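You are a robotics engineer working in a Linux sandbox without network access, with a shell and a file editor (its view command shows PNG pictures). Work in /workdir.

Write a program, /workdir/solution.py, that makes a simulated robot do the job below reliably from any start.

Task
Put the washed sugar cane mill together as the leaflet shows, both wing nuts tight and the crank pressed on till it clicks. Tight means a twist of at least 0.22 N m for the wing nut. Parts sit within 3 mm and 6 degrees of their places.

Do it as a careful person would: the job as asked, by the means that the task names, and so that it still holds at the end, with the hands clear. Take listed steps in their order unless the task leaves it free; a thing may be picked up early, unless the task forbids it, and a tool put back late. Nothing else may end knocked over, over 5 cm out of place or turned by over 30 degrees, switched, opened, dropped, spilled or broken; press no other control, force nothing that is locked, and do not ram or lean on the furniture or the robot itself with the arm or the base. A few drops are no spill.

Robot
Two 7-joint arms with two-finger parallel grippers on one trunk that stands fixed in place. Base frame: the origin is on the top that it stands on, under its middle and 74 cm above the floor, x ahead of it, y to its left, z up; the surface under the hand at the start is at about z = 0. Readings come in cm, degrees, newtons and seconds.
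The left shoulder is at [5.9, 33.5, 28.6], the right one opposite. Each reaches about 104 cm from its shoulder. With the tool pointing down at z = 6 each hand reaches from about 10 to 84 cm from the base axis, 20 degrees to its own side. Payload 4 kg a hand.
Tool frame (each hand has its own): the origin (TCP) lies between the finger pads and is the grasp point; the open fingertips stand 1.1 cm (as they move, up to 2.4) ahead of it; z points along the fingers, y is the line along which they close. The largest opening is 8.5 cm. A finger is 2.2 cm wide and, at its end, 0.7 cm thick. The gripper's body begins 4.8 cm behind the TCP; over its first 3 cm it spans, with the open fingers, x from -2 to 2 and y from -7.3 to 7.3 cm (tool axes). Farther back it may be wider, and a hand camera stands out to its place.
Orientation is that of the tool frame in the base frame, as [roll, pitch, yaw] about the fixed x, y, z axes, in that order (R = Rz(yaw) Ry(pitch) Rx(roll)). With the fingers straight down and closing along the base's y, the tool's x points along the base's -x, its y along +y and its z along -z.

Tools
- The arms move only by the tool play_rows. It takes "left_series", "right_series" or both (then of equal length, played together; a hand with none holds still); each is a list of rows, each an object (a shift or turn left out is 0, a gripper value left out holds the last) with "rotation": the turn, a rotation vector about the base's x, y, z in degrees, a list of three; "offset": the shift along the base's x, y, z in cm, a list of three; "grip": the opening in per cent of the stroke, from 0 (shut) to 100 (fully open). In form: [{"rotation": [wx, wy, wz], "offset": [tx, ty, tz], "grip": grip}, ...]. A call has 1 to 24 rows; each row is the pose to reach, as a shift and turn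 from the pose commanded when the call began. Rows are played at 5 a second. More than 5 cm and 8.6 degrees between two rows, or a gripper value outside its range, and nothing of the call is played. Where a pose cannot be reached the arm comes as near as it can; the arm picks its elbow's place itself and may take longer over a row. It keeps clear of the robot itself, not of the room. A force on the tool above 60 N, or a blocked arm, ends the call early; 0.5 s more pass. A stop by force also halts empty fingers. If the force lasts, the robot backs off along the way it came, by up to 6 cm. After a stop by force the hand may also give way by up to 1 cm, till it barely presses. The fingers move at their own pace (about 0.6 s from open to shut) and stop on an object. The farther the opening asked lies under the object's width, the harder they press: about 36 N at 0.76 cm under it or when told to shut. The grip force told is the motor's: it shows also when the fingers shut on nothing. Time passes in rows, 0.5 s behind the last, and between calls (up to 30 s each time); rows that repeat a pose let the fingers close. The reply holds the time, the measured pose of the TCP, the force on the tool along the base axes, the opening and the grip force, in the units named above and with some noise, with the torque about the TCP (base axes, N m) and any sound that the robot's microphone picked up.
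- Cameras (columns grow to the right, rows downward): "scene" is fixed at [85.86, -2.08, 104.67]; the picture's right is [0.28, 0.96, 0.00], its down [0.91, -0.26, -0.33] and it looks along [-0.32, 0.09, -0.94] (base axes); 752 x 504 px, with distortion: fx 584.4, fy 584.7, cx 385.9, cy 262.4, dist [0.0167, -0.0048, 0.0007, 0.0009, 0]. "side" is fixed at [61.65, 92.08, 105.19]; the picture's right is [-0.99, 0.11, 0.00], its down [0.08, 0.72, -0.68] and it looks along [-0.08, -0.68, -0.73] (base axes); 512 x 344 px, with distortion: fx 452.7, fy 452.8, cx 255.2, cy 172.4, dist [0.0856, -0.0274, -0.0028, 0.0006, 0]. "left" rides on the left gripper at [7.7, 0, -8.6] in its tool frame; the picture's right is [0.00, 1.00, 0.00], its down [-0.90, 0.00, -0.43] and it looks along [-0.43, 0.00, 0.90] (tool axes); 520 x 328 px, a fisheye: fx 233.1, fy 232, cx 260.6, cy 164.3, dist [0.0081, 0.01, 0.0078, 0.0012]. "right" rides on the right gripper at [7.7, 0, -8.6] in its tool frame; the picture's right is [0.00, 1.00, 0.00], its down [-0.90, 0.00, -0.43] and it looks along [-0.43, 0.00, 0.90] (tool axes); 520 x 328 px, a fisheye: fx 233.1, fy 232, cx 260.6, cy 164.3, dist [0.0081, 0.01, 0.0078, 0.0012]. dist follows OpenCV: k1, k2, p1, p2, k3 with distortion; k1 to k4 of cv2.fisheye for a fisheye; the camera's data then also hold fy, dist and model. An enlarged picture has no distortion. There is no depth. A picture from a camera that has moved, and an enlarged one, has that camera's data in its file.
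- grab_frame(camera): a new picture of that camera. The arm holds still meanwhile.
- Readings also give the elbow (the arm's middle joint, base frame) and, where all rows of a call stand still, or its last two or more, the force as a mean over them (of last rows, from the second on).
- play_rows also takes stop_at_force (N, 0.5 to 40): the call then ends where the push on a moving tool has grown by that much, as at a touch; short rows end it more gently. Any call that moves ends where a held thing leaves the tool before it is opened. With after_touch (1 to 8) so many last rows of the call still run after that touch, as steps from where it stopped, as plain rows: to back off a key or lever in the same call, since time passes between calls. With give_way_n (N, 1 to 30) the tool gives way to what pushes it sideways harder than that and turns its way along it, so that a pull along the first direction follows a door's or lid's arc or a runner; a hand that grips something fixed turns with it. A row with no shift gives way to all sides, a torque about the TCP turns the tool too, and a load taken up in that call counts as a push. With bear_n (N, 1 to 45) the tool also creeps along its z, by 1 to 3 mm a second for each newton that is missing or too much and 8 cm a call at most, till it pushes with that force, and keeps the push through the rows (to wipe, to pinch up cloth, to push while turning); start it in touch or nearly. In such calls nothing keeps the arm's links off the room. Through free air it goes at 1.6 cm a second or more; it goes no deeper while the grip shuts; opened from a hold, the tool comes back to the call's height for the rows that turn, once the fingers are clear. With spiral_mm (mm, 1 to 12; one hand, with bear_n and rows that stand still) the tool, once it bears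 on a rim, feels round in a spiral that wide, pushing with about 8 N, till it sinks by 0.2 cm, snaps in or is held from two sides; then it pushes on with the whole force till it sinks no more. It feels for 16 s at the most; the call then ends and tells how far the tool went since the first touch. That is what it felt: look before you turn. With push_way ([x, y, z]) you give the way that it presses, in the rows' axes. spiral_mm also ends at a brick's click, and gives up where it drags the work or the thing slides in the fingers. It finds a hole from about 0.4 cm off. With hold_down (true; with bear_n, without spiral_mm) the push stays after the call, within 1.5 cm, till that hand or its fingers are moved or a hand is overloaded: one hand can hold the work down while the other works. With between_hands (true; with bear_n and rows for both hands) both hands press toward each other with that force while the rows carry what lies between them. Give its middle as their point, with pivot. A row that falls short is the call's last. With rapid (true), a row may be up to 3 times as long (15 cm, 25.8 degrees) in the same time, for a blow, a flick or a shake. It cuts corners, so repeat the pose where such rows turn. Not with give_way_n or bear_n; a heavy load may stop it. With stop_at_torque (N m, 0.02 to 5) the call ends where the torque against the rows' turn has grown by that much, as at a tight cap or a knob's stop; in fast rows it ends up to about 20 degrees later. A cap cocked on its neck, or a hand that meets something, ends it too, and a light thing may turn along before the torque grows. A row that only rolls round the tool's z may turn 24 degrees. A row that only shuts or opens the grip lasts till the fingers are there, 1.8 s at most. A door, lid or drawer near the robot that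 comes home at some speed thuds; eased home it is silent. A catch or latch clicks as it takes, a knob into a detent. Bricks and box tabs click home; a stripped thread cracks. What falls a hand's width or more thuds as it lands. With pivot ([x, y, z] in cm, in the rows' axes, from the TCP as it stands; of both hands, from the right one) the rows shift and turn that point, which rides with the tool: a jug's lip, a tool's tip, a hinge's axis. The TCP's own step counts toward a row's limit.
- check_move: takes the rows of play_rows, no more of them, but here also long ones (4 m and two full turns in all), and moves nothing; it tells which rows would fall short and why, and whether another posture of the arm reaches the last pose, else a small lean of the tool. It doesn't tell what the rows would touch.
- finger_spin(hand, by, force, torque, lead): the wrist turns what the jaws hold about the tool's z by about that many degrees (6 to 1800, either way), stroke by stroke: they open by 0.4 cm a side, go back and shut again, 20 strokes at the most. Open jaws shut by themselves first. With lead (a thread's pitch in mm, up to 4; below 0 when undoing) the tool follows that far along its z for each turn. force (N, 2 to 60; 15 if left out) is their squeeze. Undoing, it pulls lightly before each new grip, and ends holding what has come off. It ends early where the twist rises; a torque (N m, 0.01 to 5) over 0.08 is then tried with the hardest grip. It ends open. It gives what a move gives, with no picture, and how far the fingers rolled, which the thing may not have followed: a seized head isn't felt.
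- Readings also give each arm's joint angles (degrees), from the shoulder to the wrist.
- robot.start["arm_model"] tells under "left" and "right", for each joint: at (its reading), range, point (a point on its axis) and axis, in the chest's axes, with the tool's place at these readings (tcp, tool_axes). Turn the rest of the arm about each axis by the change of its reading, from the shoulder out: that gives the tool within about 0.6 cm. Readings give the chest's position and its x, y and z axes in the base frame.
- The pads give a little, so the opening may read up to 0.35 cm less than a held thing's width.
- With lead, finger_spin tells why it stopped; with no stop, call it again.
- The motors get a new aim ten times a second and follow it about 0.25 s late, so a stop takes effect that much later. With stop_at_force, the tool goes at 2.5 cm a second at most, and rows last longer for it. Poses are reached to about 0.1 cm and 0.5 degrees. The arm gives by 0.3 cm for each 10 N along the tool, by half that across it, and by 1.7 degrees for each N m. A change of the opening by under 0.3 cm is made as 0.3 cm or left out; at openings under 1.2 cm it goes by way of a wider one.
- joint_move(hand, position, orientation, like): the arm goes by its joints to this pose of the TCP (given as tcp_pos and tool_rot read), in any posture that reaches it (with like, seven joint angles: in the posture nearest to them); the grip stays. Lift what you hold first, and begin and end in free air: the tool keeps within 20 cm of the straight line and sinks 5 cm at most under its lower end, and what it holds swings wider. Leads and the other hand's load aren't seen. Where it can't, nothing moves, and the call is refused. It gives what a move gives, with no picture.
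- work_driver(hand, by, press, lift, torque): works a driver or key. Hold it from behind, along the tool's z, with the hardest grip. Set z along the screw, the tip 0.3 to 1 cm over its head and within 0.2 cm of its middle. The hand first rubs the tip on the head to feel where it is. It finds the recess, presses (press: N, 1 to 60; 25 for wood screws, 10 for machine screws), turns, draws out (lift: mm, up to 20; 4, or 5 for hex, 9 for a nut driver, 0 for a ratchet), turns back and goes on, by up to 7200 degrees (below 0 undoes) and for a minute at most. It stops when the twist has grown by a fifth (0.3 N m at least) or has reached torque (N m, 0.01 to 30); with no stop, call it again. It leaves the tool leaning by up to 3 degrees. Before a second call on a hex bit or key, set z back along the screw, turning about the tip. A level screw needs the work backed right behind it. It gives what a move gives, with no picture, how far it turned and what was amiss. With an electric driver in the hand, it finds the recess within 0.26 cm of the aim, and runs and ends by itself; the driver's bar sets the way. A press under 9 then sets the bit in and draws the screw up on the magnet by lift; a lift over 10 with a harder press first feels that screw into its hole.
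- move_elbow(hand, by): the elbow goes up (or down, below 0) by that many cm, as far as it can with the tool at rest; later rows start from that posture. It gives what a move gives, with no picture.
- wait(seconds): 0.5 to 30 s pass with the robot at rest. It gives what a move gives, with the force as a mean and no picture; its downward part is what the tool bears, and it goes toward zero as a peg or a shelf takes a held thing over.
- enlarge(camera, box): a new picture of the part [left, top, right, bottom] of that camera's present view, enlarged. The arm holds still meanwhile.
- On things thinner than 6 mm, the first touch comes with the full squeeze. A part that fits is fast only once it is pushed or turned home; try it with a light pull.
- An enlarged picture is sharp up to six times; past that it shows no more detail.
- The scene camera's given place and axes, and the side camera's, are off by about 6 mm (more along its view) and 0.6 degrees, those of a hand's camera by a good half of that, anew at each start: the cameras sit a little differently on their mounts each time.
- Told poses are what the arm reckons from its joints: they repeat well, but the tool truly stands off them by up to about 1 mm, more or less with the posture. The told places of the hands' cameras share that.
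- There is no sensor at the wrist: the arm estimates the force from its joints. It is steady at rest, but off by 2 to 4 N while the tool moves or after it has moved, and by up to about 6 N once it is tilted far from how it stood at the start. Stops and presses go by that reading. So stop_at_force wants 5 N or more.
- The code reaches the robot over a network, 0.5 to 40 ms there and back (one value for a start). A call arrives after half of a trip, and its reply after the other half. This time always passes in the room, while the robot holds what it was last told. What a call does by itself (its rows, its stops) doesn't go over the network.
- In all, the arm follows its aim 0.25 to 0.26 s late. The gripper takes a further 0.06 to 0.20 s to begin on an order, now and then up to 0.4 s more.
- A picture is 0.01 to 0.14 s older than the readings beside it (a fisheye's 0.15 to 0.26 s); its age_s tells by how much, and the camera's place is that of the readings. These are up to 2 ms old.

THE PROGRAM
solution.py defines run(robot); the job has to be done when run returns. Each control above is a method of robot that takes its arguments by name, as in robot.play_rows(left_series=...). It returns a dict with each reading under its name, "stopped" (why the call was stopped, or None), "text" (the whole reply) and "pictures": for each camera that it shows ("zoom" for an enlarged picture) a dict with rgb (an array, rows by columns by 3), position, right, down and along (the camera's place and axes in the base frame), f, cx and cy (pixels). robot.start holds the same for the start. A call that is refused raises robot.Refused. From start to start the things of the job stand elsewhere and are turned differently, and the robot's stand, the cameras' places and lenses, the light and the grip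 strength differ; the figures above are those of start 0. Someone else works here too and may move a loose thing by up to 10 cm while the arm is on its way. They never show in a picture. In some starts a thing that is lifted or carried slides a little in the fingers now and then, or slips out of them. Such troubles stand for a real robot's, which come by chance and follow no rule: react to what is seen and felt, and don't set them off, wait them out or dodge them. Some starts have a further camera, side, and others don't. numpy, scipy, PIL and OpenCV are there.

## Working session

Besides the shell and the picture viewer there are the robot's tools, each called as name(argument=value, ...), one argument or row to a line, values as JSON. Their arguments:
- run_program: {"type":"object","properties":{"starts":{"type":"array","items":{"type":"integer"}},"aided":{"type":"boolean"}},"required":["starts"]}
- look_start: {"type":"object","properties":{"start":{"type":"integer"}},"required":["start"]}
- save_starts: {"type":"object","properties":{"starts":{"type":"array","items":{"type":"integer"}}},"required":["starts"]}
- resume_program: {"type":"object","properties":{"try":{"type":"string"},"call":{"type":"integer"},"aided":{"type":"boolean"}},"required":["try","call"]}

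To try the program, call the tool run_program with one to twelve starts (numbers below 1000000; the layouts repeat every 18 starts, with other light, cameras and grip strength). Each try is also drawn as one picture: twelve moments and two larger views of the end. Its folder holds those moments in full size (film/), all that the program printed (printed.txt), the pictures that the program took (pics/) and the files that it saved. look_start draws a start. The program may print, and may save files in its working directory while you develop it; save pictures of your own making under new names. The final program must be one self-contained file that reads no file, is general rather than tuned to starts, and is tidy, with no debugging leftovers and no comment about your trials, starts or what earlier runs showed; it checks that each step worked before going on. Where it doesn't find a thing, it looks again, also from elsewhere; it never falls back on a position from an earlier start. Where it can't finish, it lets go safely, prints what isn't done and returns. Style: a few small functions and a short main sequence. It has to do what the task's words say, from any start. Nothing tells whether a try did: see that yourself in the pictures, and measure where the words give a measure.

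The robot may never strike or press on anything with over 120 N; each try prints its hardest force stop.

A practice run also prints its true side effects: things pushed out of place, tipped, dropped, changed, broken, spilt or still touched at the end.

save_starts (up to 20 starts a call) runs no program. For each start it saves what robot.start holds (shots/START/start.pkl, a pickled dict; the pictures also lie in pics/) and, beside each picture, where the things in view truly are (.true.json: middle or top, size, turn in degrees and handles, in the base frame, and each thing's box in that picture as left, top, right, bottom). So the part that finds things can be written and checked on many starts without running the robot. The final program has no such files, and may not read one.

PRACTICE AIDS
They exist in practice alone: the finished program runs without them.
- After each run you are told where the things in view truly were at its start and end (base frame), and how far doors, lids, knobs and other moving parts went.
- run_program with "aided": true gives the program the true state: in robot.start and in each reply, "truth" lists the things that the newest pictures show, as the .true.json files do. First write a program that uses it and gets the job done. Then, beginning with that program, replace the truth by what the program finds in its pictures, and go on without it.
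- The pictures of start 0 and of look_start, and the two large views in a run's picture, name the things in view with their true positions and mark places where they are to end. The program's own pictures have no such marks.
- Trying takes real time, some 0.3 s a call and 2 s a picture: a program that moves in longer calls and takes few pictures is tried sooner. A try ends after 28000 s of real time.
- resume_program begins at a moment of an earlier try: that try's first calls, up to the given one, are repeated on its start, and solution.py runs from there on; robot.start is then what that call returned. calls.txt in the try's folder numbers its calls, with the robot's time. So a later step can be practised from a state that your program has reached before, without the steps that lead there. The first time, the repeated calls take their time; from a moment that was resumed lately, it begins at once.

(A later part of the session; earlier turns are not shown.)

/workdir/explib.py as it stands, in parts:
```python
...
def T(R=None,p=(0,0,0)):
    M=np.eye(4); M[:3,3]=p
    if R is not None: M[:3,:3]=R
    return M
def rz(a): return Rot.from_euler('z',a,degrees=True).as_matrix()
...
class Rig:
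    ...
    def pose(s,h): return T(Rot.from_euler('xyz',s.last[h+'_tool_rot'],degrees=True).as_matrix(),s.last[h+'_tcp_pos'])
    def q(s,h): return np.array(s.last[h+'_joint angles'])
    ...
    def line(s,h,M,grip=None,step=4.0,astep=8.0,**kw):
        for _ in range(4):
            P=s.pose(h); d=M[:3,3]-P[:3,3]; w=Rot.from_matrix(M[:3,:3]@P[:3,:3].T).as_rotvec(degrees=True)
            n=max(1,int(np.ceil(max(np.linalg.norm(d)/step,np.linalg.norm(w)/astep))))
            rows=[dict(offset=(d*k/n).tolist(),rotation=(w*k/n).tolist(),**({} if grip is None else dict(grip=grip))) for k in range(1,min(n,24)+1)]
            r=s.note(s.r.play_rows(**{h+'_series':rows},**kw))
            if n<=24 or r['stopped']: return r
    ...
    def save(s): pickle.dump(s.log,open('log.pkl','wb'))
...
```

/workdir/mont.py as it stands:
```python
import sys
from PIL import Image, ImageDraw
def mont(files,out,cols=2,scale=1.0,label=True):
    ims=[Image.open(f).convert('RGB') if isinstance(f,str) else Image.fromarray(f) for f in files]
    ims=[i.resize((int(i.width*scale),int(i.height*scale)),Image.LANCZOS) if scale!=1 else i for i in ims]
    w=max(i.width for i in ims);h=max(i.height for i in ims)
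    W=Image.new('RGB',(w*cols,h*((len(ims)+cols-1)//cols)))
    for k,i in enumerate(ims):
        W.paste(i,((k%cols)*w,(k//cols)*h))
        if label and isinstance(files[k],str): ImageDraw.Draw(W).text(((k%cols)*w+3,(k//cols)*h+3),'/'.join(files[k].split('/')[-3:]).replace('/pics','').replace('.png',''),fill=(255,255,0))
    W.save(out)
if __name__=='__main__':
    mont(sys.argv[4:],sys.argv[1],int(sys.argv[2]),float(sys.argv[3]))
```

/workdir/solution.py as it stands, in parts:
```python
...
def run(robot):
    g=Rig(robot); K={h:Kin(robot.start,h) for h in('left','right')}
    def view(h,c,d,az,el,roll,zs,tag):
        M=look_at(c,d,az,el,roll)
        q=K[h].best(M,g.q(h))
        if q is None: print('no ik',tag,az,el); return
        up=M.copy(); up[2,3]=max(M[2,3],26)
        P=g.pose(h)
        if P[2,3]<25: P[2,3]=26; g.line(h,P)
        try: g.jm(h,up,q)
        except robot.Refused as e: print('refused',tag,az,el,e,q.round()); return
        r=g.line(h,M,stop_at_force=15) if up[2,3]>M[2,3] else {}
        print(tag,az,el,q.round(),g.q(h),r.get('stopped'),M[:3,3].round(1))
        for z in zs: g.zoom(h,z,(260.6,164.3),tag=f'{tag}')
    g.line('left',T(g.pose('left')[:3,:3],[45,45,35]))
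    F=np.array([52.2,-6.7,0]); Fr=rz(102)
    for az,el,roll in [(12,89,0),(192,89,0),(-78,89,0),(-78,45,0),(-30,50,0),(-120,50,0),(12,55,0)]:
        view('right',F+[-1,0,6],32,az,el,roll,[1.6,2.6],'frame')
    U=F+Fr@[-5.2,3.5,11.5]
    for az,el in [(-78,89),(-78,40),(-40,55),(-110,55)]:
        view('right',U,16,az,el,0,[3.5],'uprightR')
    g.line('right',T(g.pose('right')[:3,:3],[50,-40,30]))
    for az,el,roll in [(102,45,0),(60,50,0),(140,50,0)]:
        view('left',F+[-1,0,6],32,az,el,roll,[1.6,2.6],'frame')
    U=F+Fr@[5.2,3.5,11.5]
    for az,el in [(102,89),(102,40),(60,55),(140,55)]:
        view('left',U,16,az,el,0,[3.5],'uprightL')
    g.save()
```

View /tmp/a.png

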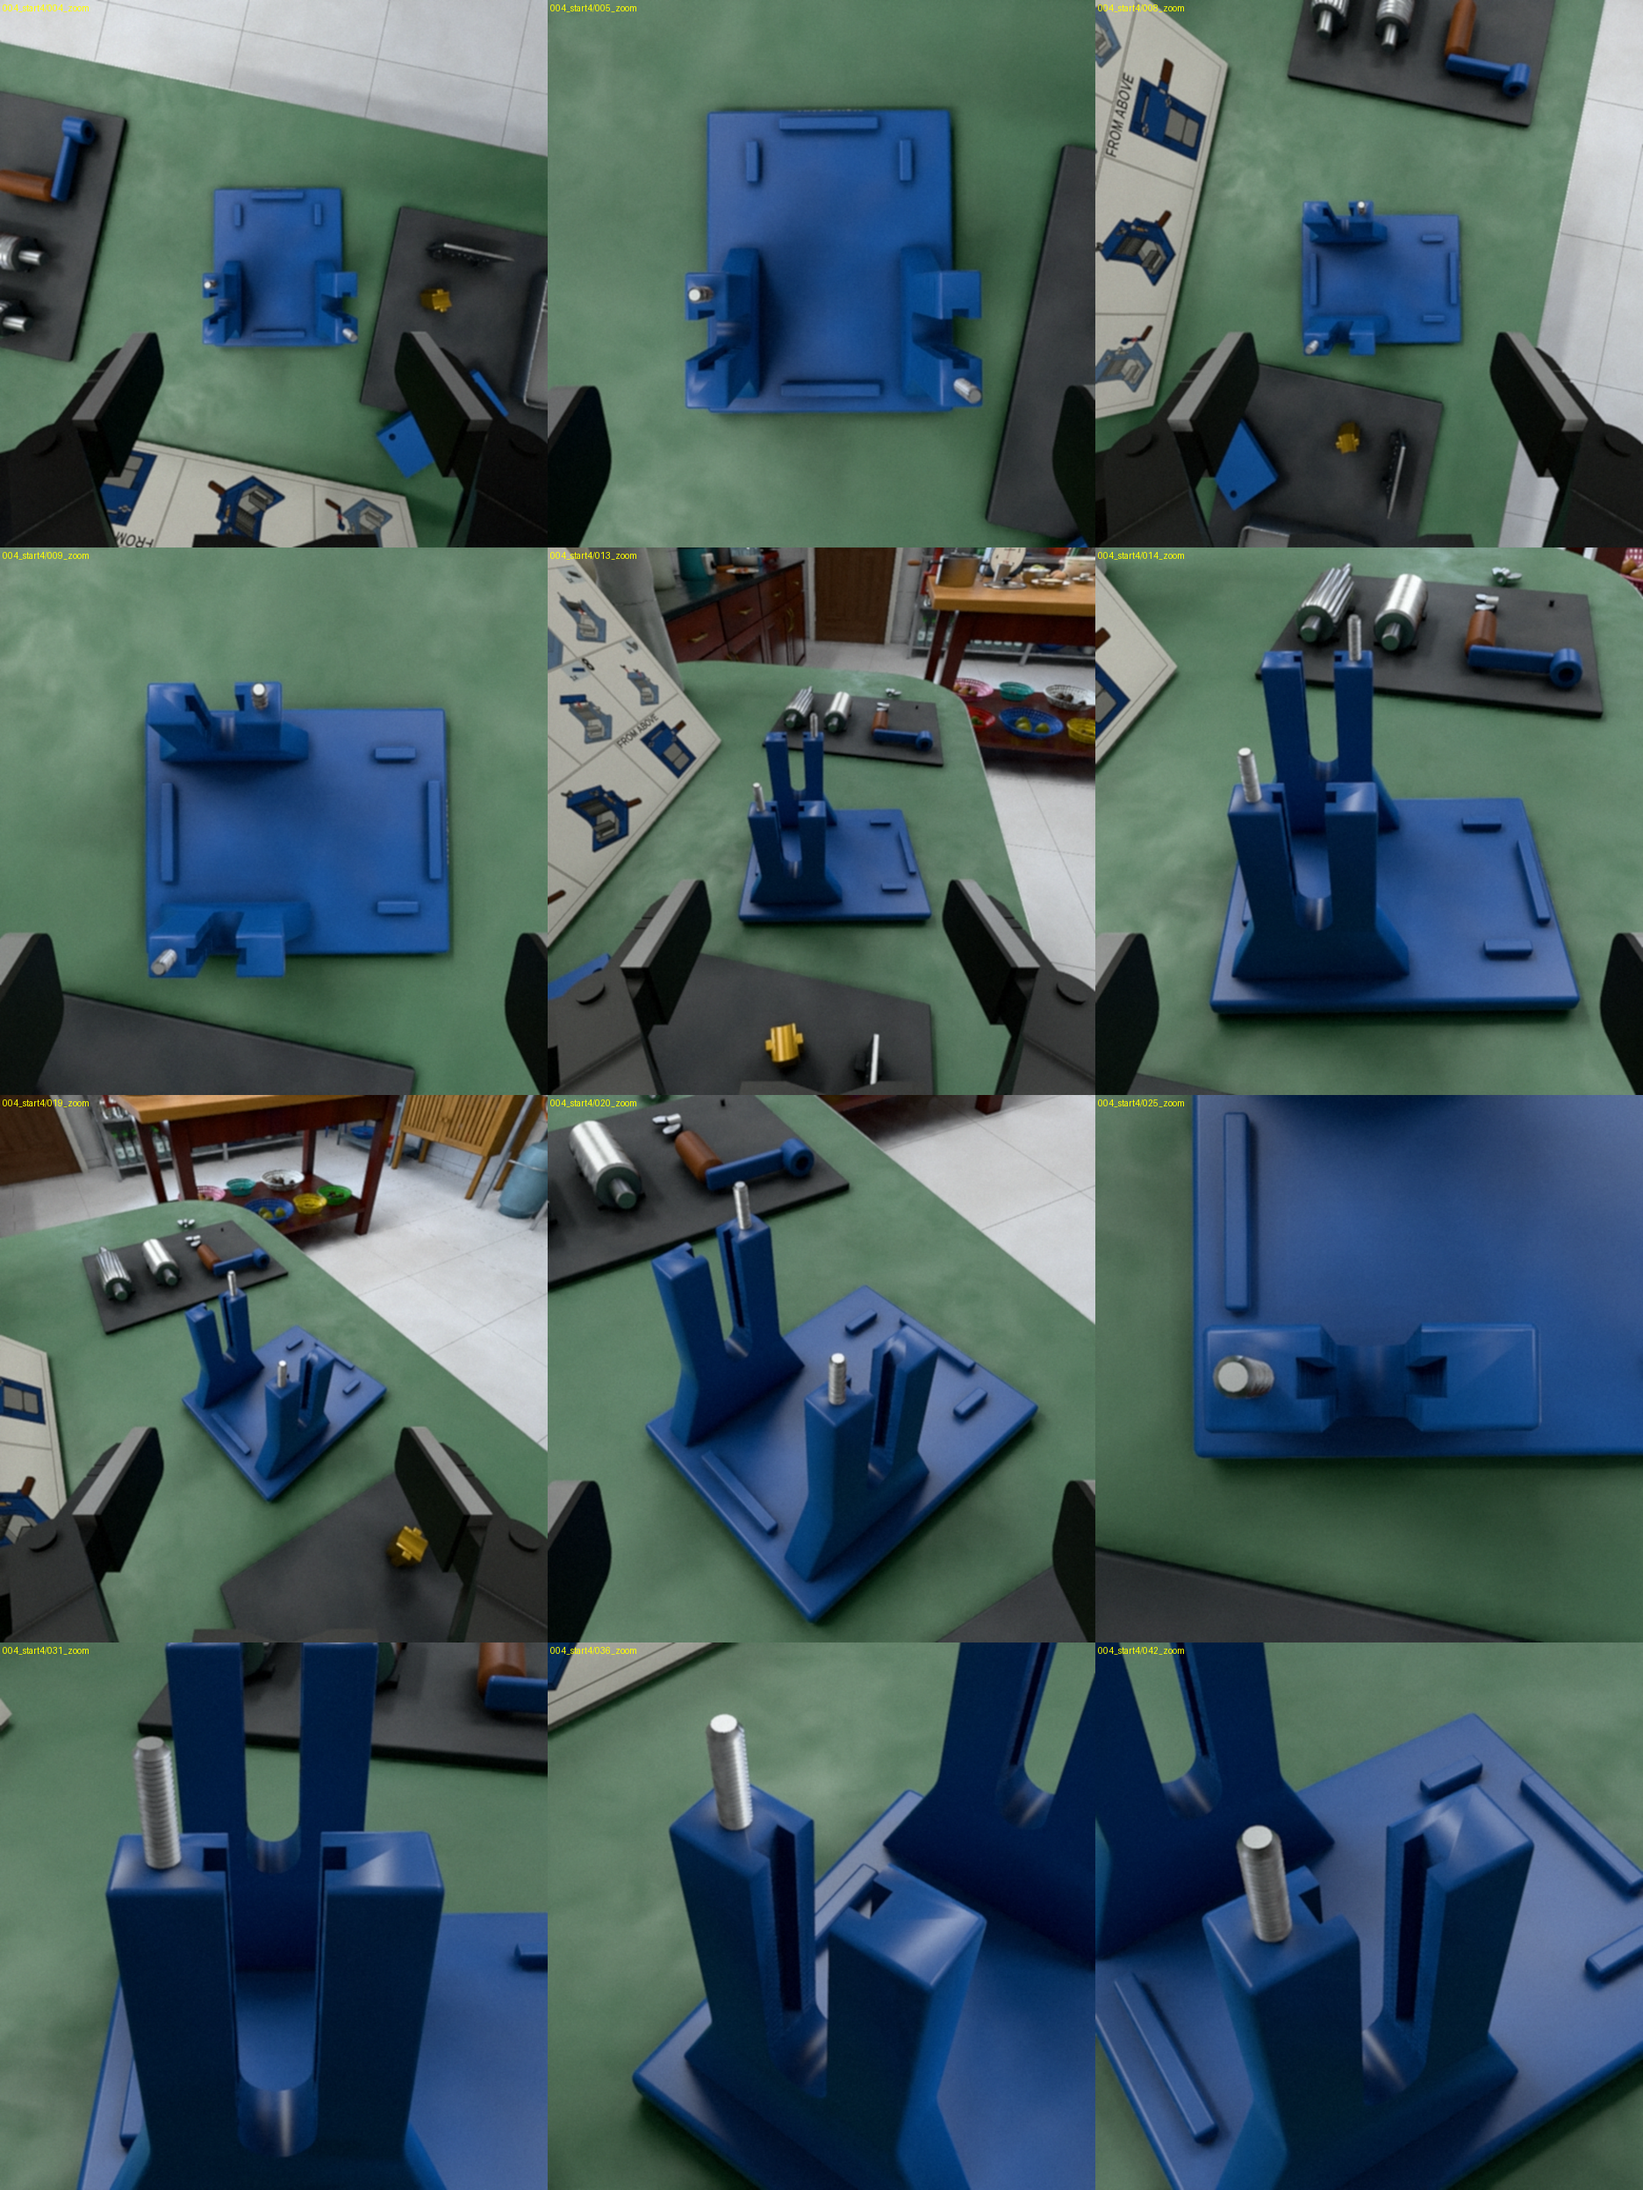

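View /tmp/b.png

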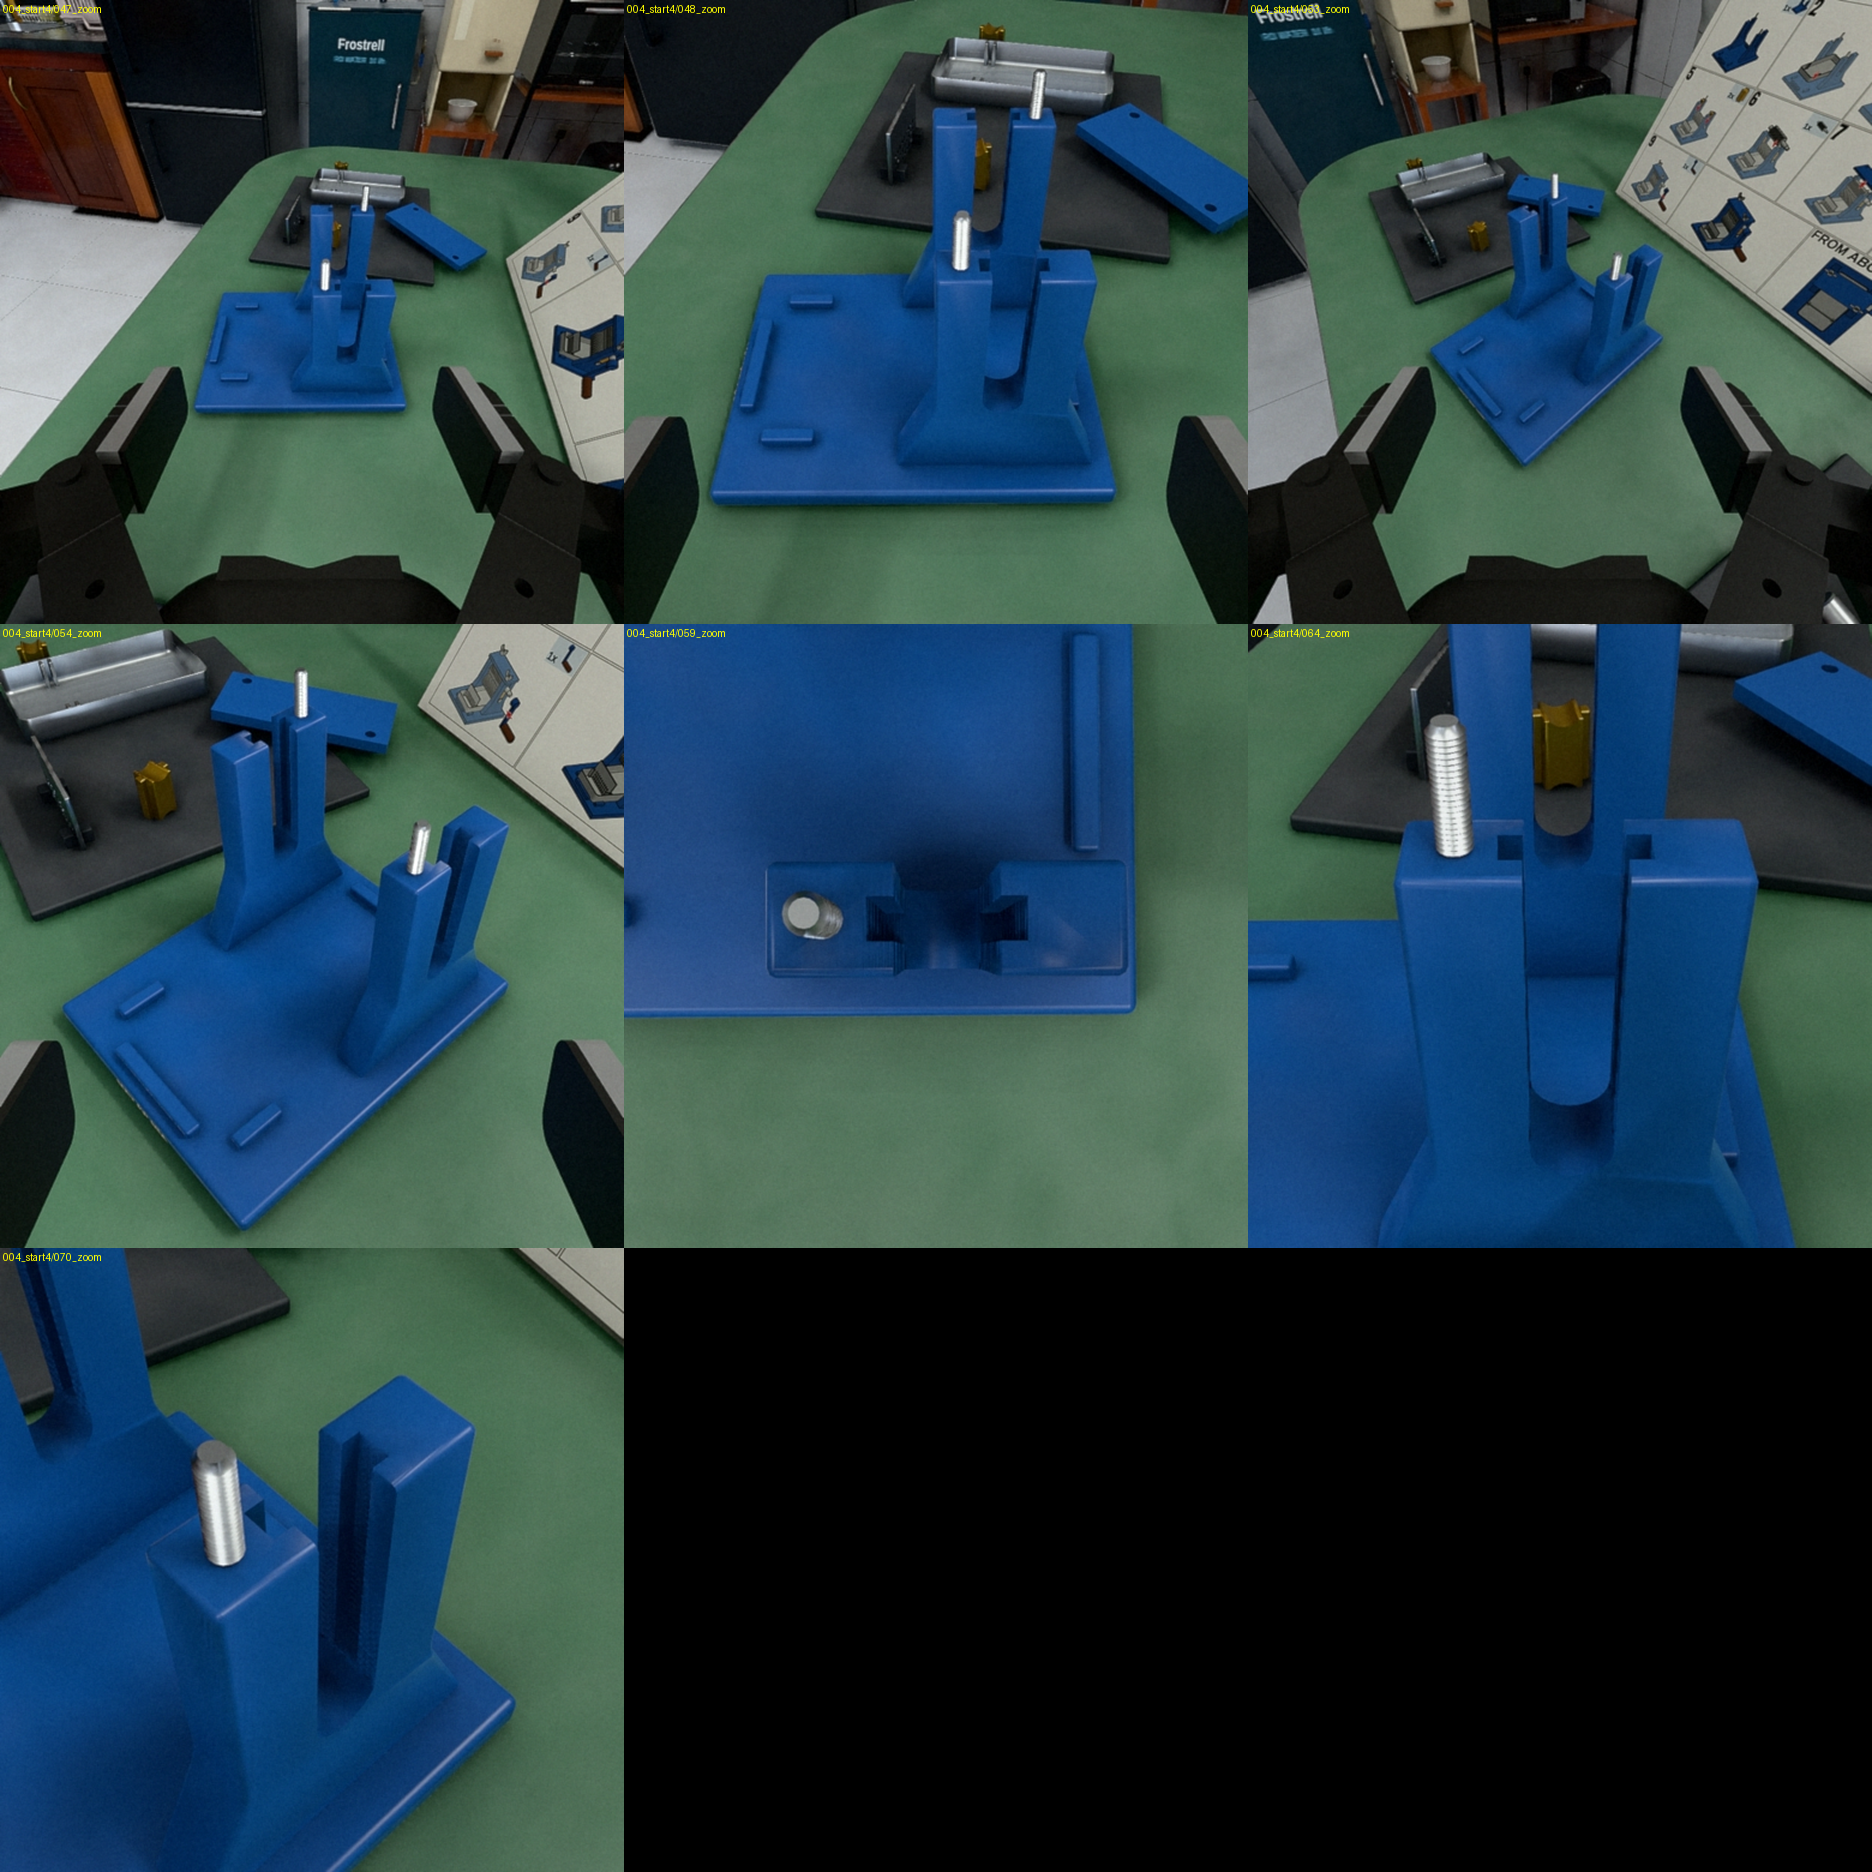

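```bash
cd /workdir; python3 - <<'E'
s=open('solution.py').read()
i=s.index("    g.line('left',T(")
s=s[:i]+'''    g.line('left',T(g.pose('left')[:3,:3],[45,30,30]))
    for c,d,z,tag,views in [([50.5,-40.3,2],24,2.8,'pan',[(180,89),(90,50),(135,55),(180,60)]),([55.5,-40.3,2],16,3.5,'panslot',[(180,89),(90,55)]),
        ([58,-27,3],16,3.5,'sieve',[(180,89),(180,55),(90,60),(0,50)]),([52.3,-24.7,2.4],15,6,'block',[(112,89),(112,50),(202,55),(-68,55)]),
        ([38.8,-28.2,2],24,3,'plate',[(47,89),(47,40),(-43,40),(137,45)])]:
        for az,el in views: view('right',np.array(c),d,az,el,0,[z],tag)
    g.line('right',T(g.pose('right')[:3,:3],[50,-40,30]))
    for c,d,z,tag,views in [([47.5,25.5,2.8],20,3,'lower',[(90,89),(0,50),(-60,45)]),([40,26.9,2.8],22,3,'drive',[(90,89),(0,50),(-45,45)]),([40,33.5,2.8],15,6,'tip',[(0,89),(90,42),(0,45),(45,45)]),
        ([59.1,22.3,2.1],20,3,'crank',[(90,89),(-90,45),(90,50)]),([63,18.5,2.1],15,6,'hub',[(-90,42),(-90,89),(-60,45)]),
        ([55.3,31.5,1.6],15,6,'nutA',[(90,89),(90,50),(0,50)]),([56.9,41.3,.8],15,6,'nutB',[(64,89),(64,42),(-116,42),(-26,45)])]:
        for az,el in views: view('left',np.array(c),d,az,el,0,[z],tag)
    g.save()
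'''
s=s.replace("print(tag,az,el,q.round(),g.q(h),r.get('stopped'),M[:3,3].round(1))","print(tag,az,el,r.get('stopped'))")
open('solution.py','w').write(s)
E
```

```text
(no output)
```

run_program(
  starts=[4],
  aided=true,
)

```text
start 4: the program ran to its end; ended at 361 s after 93 calls; force stops 0; side effects: mill lower is still touched; picture: runs/005_start4/film.png
truly, at the start (base frame, cm): blue mill frame middle [52.2, -6.7, 7.6], turned 102.0 degrees; juice pan middle [50.5, -40.3, 1.9], turned 90.0 degrees; sieve plate middle [58.0, -27.0, 2.9], turned 90.0 degrees; grooved lower roller middle [47.5, 25.5, 2.8], turned 179.0 degrees; fluted drive roller middle [40.0, 26.9, 2.8], turned -180.0 degrees; brass bearing block middle [54.3, -46.8, 1.6], turned 79.0 degrees; brass bearing block middle [52.3, -24.7, 2.4], turned 112.0 degrees; blue top plate middle [38.8, -28.2, 1.6], turned 137.0 degrees; wing nut middle [55.3, 31.5, 1.6], turned -87.0 degrees; wing nut middle [56.9, 41.3, 0.8], turned 154.0 degrees; mill crank middle [59.1, 22.3, 2.1], turned 180.0 degrees; long dark parts board middle [51.0, 26.5, 0.8], turned 90.0 degrees; wide dark parts board middle [50.5, -32.5, 0.9], turned 90.0 degrees; cane mill leaflet middle [19.2, -6.0, 13.3], turned 91.0 degrees
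truly, at the end (base frame, cm): blue mill frame middle [52.2, -6.7, 7.6], turned 102.0 degrees; juice pan middle [50.5, -40.3, 1.9], turned 90.0 degrees; sieve plate middle [57.8, -27.0, 2.9], turned 90.0 degrees; grooved lower roller middle [47.5, 25.5, 2.8], turned 179.0 degrees; fluted drive roller middle [40.0, 26.9, 2.8], turned -180.0 degrees; brass bearing block middle [54.3, -46.8, 1.6], turned 79.0 degrees; brass bearing block middle [52.5, -31.1, 2.4], turned 112.0 degrees; blue top plate middle [38.8, -28.2, 1.6], turned 137.0 degrees; wing nut middle [55.4, 31.2, 1.5], turned -87.0 degrees; wing nut middle [56.9, 41.3, 0.8], turned 154.0 degrees; mill crank middle [59.1, 22.3, 2.1], turned 180.0 degrees; long dark parts board middle [51.0, 26.5, 0.8], turned 90.0 degrees; wide dark parts board middle [50.5, -32.5, 0.9], turned 90.0 degrees
pan 180 89 None
pan 90 50 None
pan 135 55 None
no ik pan 180 60
panslot 180 89 None
panslot 90 55 None
sieve 180 89 None
no ik sieve 180 55
sieve 90 60 None
no ik sieve 0 50
block 112 89 stopped in row 5 (right hand): the force on the tool changed by as much as was asked; the commanded pose now lies on the row's line, as far along as the tool got
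block 112 50 stopped in row 4 (right hand): the force on the tool changed by as much as was asked; the commanded pose now lies on the row's line, as far along as the tool got
no ik block 202 55
block -68 55 stopped in row 6 (right hand): the force on the tool changed by as much as was asked; the commanded pose now lies on the row's line, as far along as the tool got
plate 47 89 None
no ik plate 47 40
no ik plate -43 40
plate 137 45 stopped in row 2 (right hand): the arm was blocked (hand on something outside); the commanded pose is now the measured one
lower 90 89 None
no ik lower 0 50
no ik lower -60 45
drive 90 89 None
no ik drive 0 50
no ik drive -45 45
tip 0 89 None
tip 90 42 None
no ik tip 0 45
refused tip 45 45 it found no way there; nothing moved [-34.  83. -29.  56.  -3. 108. 147.]
crank 90 89 None
no ik crank -90 45
crank 90 50 None
no ik hub -90 42
hub -90 89 None
no ik hub -60 45
nutA 90 89 None
nutA 90 50 None
no ik nutA 0 50
nutB 64 89 None
no ik nutB 64 42
nutB -116 42 stopped in row 6 (left hand): the force on the tool changed by as much as was asked; the commanded pose now lies on the row's line, as far along as the tool got
no ik nutB -26 45
```

```bash
cd /workdir; P=runs/005_start4/pics; python3 mont.py /tmp/a.png 3 1 $(ls $P/*zoom.png | head -12); python3 mont.py /tmp/b.png 3 1 $(ls $P/*zoom.png | tail -n +13)
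```

```text
(no output)
```

View /tmp/a.png

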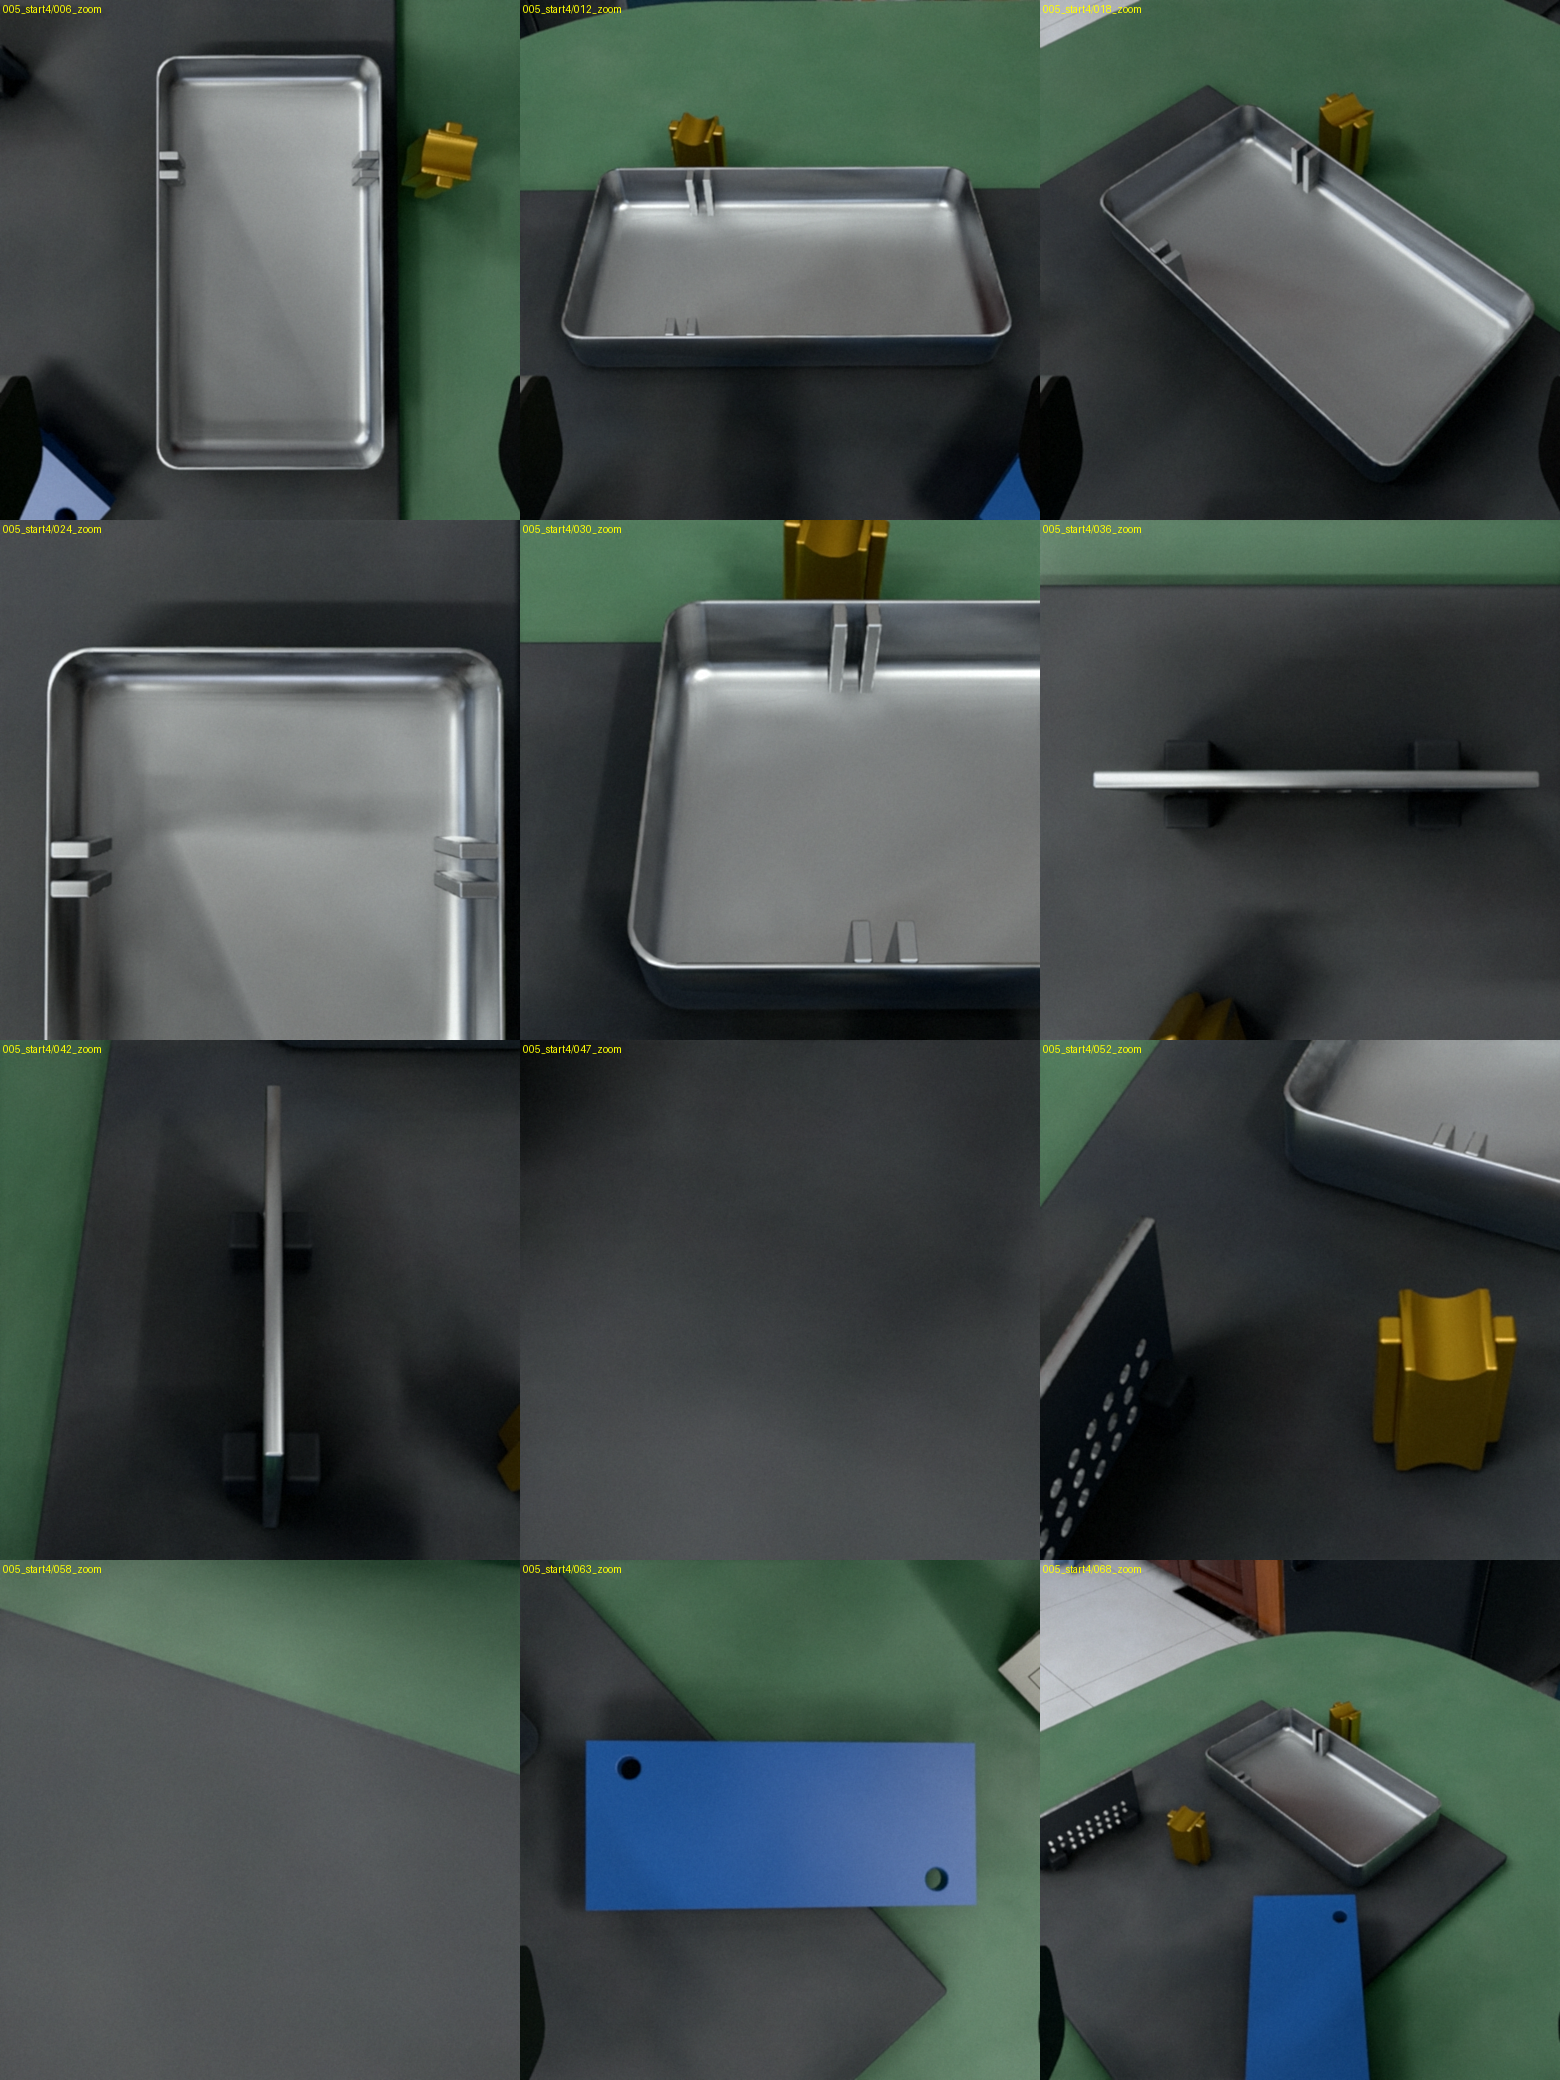

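View /tmp/b.png

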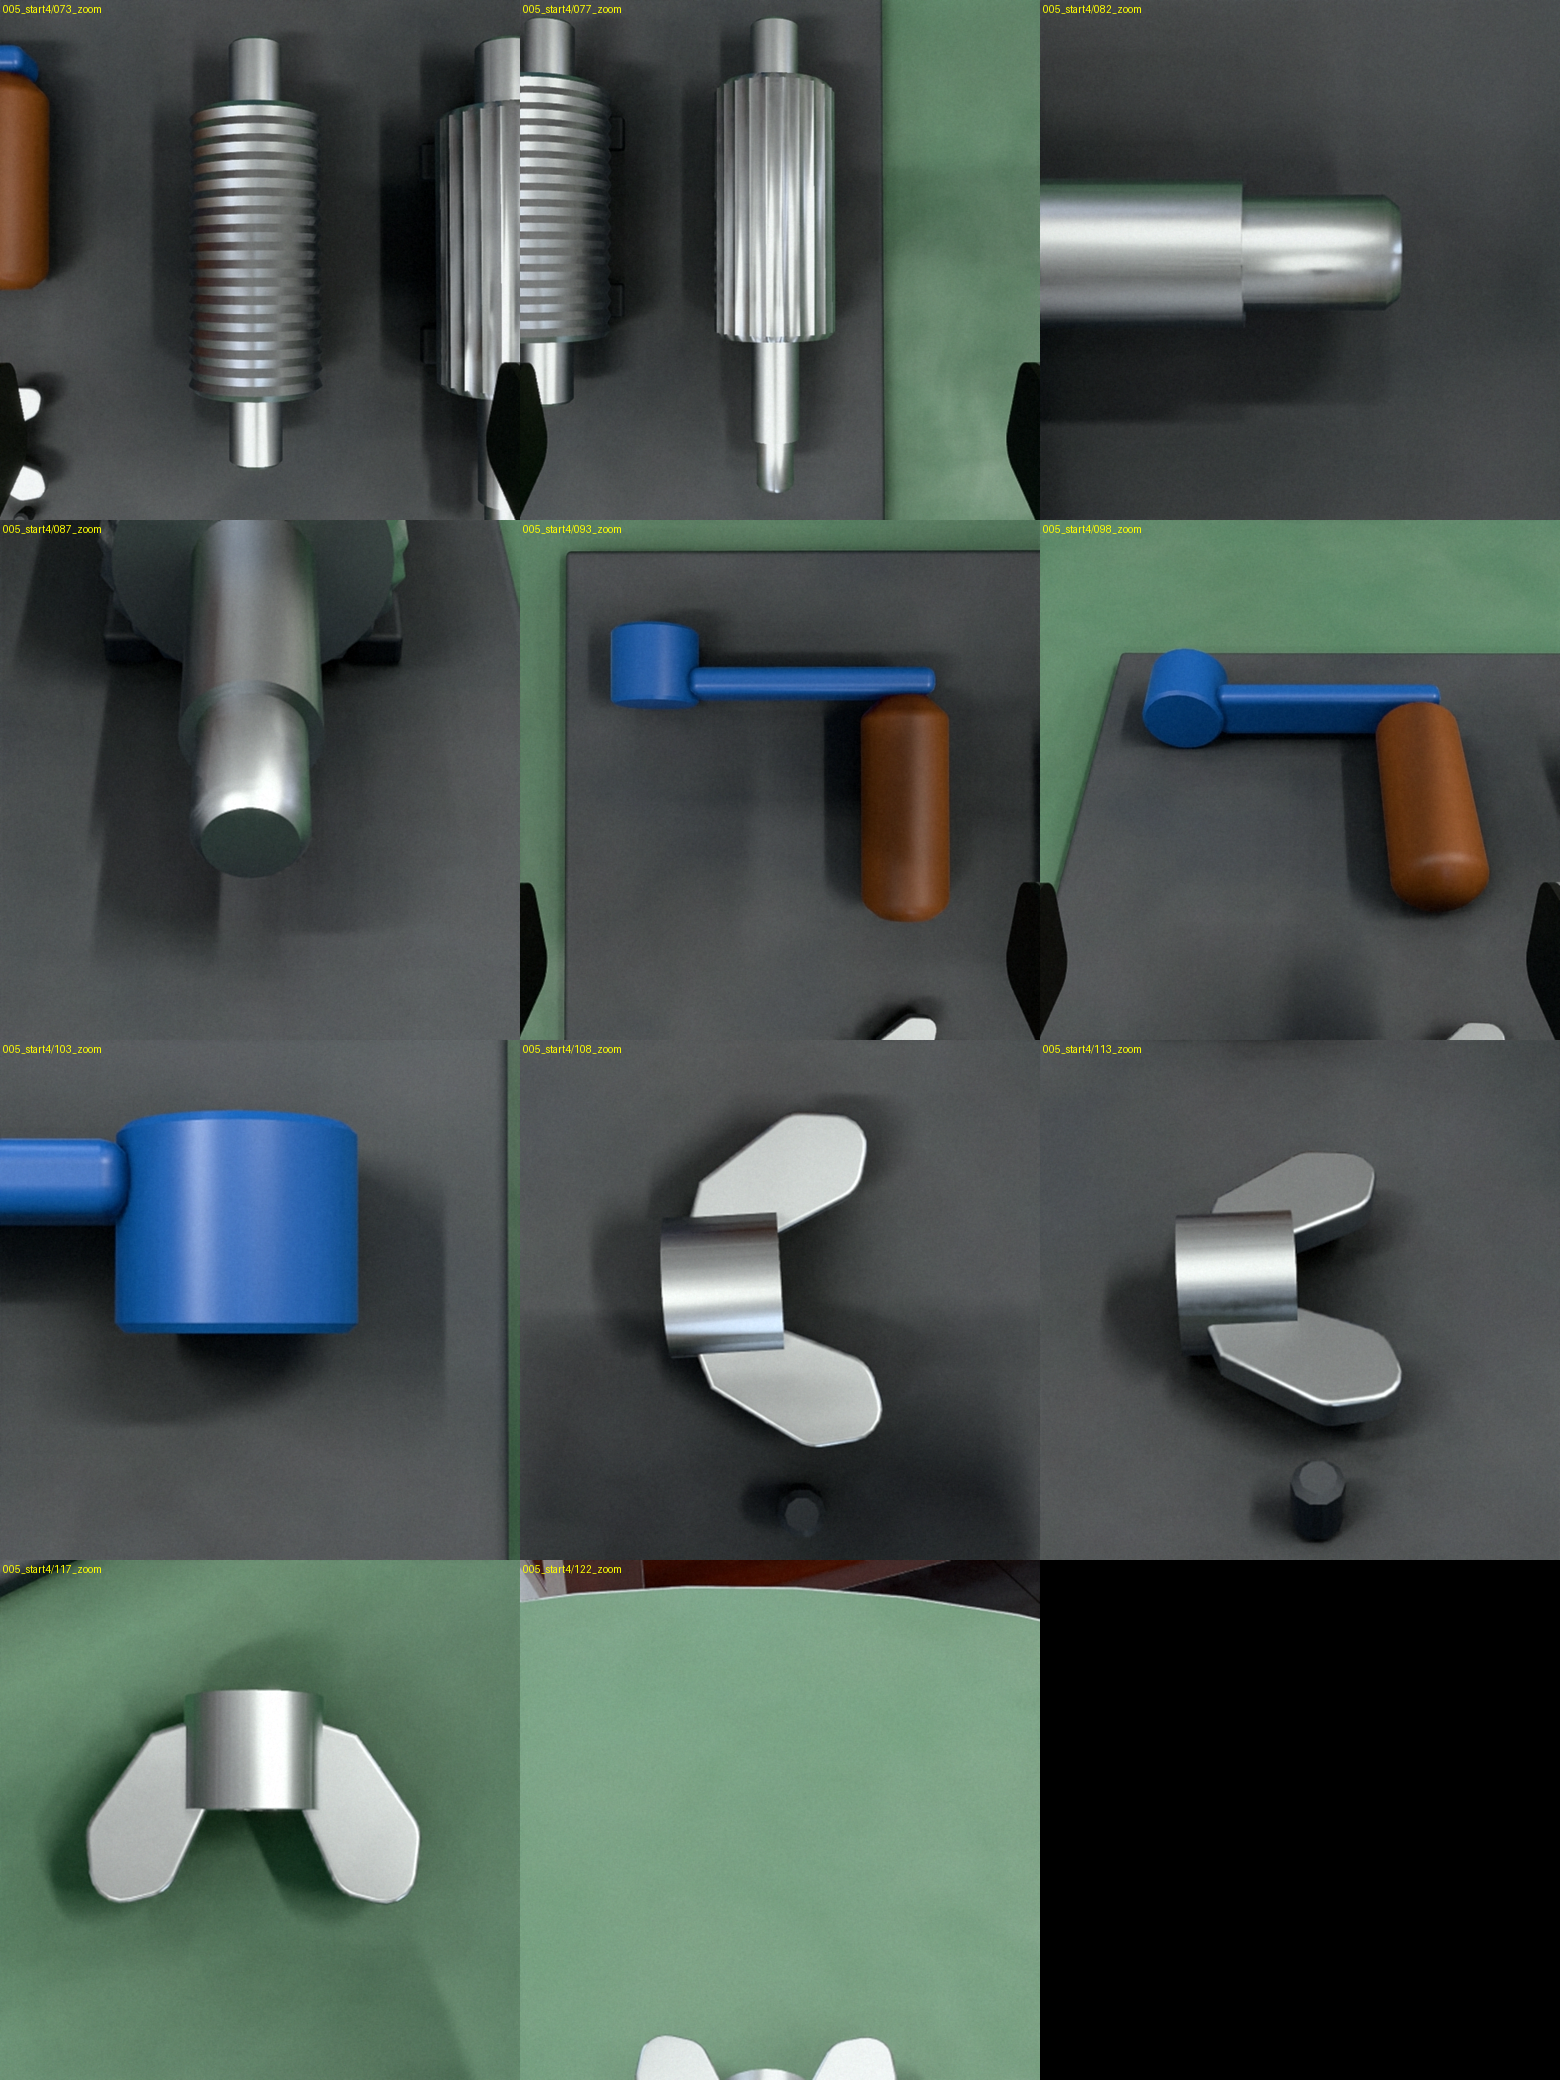

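```bash
mkdir -p /workdir/src; cd /workdir
cat > meas.py <<'E'
import pickle, numpy as np, cv2
from explib import *
def ray(p,u,v):
    d=p['along']+p['right']*(u-p['cx'])/p['f']+p['down']*(v-p['cy'])/p['f']; return d/np.linalg.norm(d)
def onz(p,u,v,z):
    d=ray(p,u,v); return p['position']+d*(z-p['position'][2])/d[2]
def tri(obs):
    A=np.zeros((3,3));b=np.zeros(3)
    for p,u,v in obs:
        d=ray(p,u,v);Q=np.eye(3)-np.outer(d,d);A+=Q;b+=Q@p['position']
    return np.linalg.solve(A,b)
E
python3 - <<'E'
from meas import *
L=pickle.load(open('runs/004_start4/log.pkl','rb'))
print([(i,round(p['f']),p['cx'],p['cy']) for i,p in enumerate(L)][:5])
F=np.linalg.inv(T(rz(102),[52.2,-6.7,0]))
def loc(x): return (F@np.r_[x,1])[:3].round(2)
k=553/520
def px(i,x,y): return (L[i],(x-553*(i%3))/k,(y-553*(i//3))/k)
print('studR',loc(tri([px(1,981,398),px(3,161,975),px(5,1257,761),px(7,846,1372),px(8,1245,1391)])))
print('studL',loc(tri([px(1,705,297),px(3,261,696),px(5,1368,624),px(7,747,1197)])))
for n,(i,x,y,z) in dict(c1=(1,715,113,1),c2=(1,960,113,1),c3=(1,962,415,1),u1=(8,1217,1340,12.8),u2=(8,1556,1441,12.8),s1=(8,1335,1340,12.8),s2=(8,1436,1440,12.8),g1=(8,1309,1371,12.8),g2=(8,1463,1411,12.8),
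  r1=(1,787,118,1.5),r2=(1,887,131,1.5),r3=(1,790,387,1.5),r4=(1,888,400,1.5),r5=(1,754,142,1.5),r6=(1,765,182,1.5),foot1=(5,1243,989,1),foot2=(5,1423,989,1)).items(): print(n,loc(onz(*px(i,x,y),z)))
print('upright top corner',loc(tri([px(8,1556,1441),px(9,447,1910),px(10,943,2010),px(7,939,1363)])))
print('knee',loc(tri([px(9,418,2160),px(10,947,2118)])), loc(tri([px(5,1252,925),px(11,1268,2118)])))
print('slot bottom',loc(tri([px(9,281,2178),px(10,815,2115),px(11,1400,2120)])))
print('base corner',loc(tri([px(7,822,1628),px(5,1223,1012),px(8,1208,1468)])))
E
```

```text
[(0, 290, 259.8, 259.8), (1, 555, 259.8, 259.8), (2, 290, 259.8, 259.8), (3, 555, 259.8, 259.8), (4, 290, 259.8, 259.8)]
studR [-5.57  5.56 15.32]
studL [ 5.08  1.73 15.35]
c1 [ 7.39 -9.37  1.  ]
c2 [-8.07 -9.4   1.  ]
c3 [-8.17  9.59  1.  ]
u1 [-4.49  6.43 12.8 ]
u2 [-6.3   0.39 12.8 ]
s1 [-4.5   4.32 12.8 ]
s2 [-6.28  2.53 12.8 ]
g1 [-5.05  4.79 12.8 ]
g2 [-5.76  2.05 12.8 ]
r1 [ 2.81 -8.92  1.5 ]
r2 [-3.42 -8.12  1.5 ]
r3 [2.57 7.78 1.5 ]
r4 [-3.48  8.57  1.5 ]
r5 [ 4.86 -7.41  1.5 ]
r6 [ 4.16 -4.92  1.5 ]
foot1 [-6.57  8.23  1.  ]
foot2 [-6.63 -1.17  1.  ]
upright top corner [-6.13  0.53 12.77]
knee [-4.31  0.23  3.77] [-5.4   6.86  5.73]
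slot bottom [-6.02  3.43  4.32]
base corner [-7.88  9.02  1.02]
```

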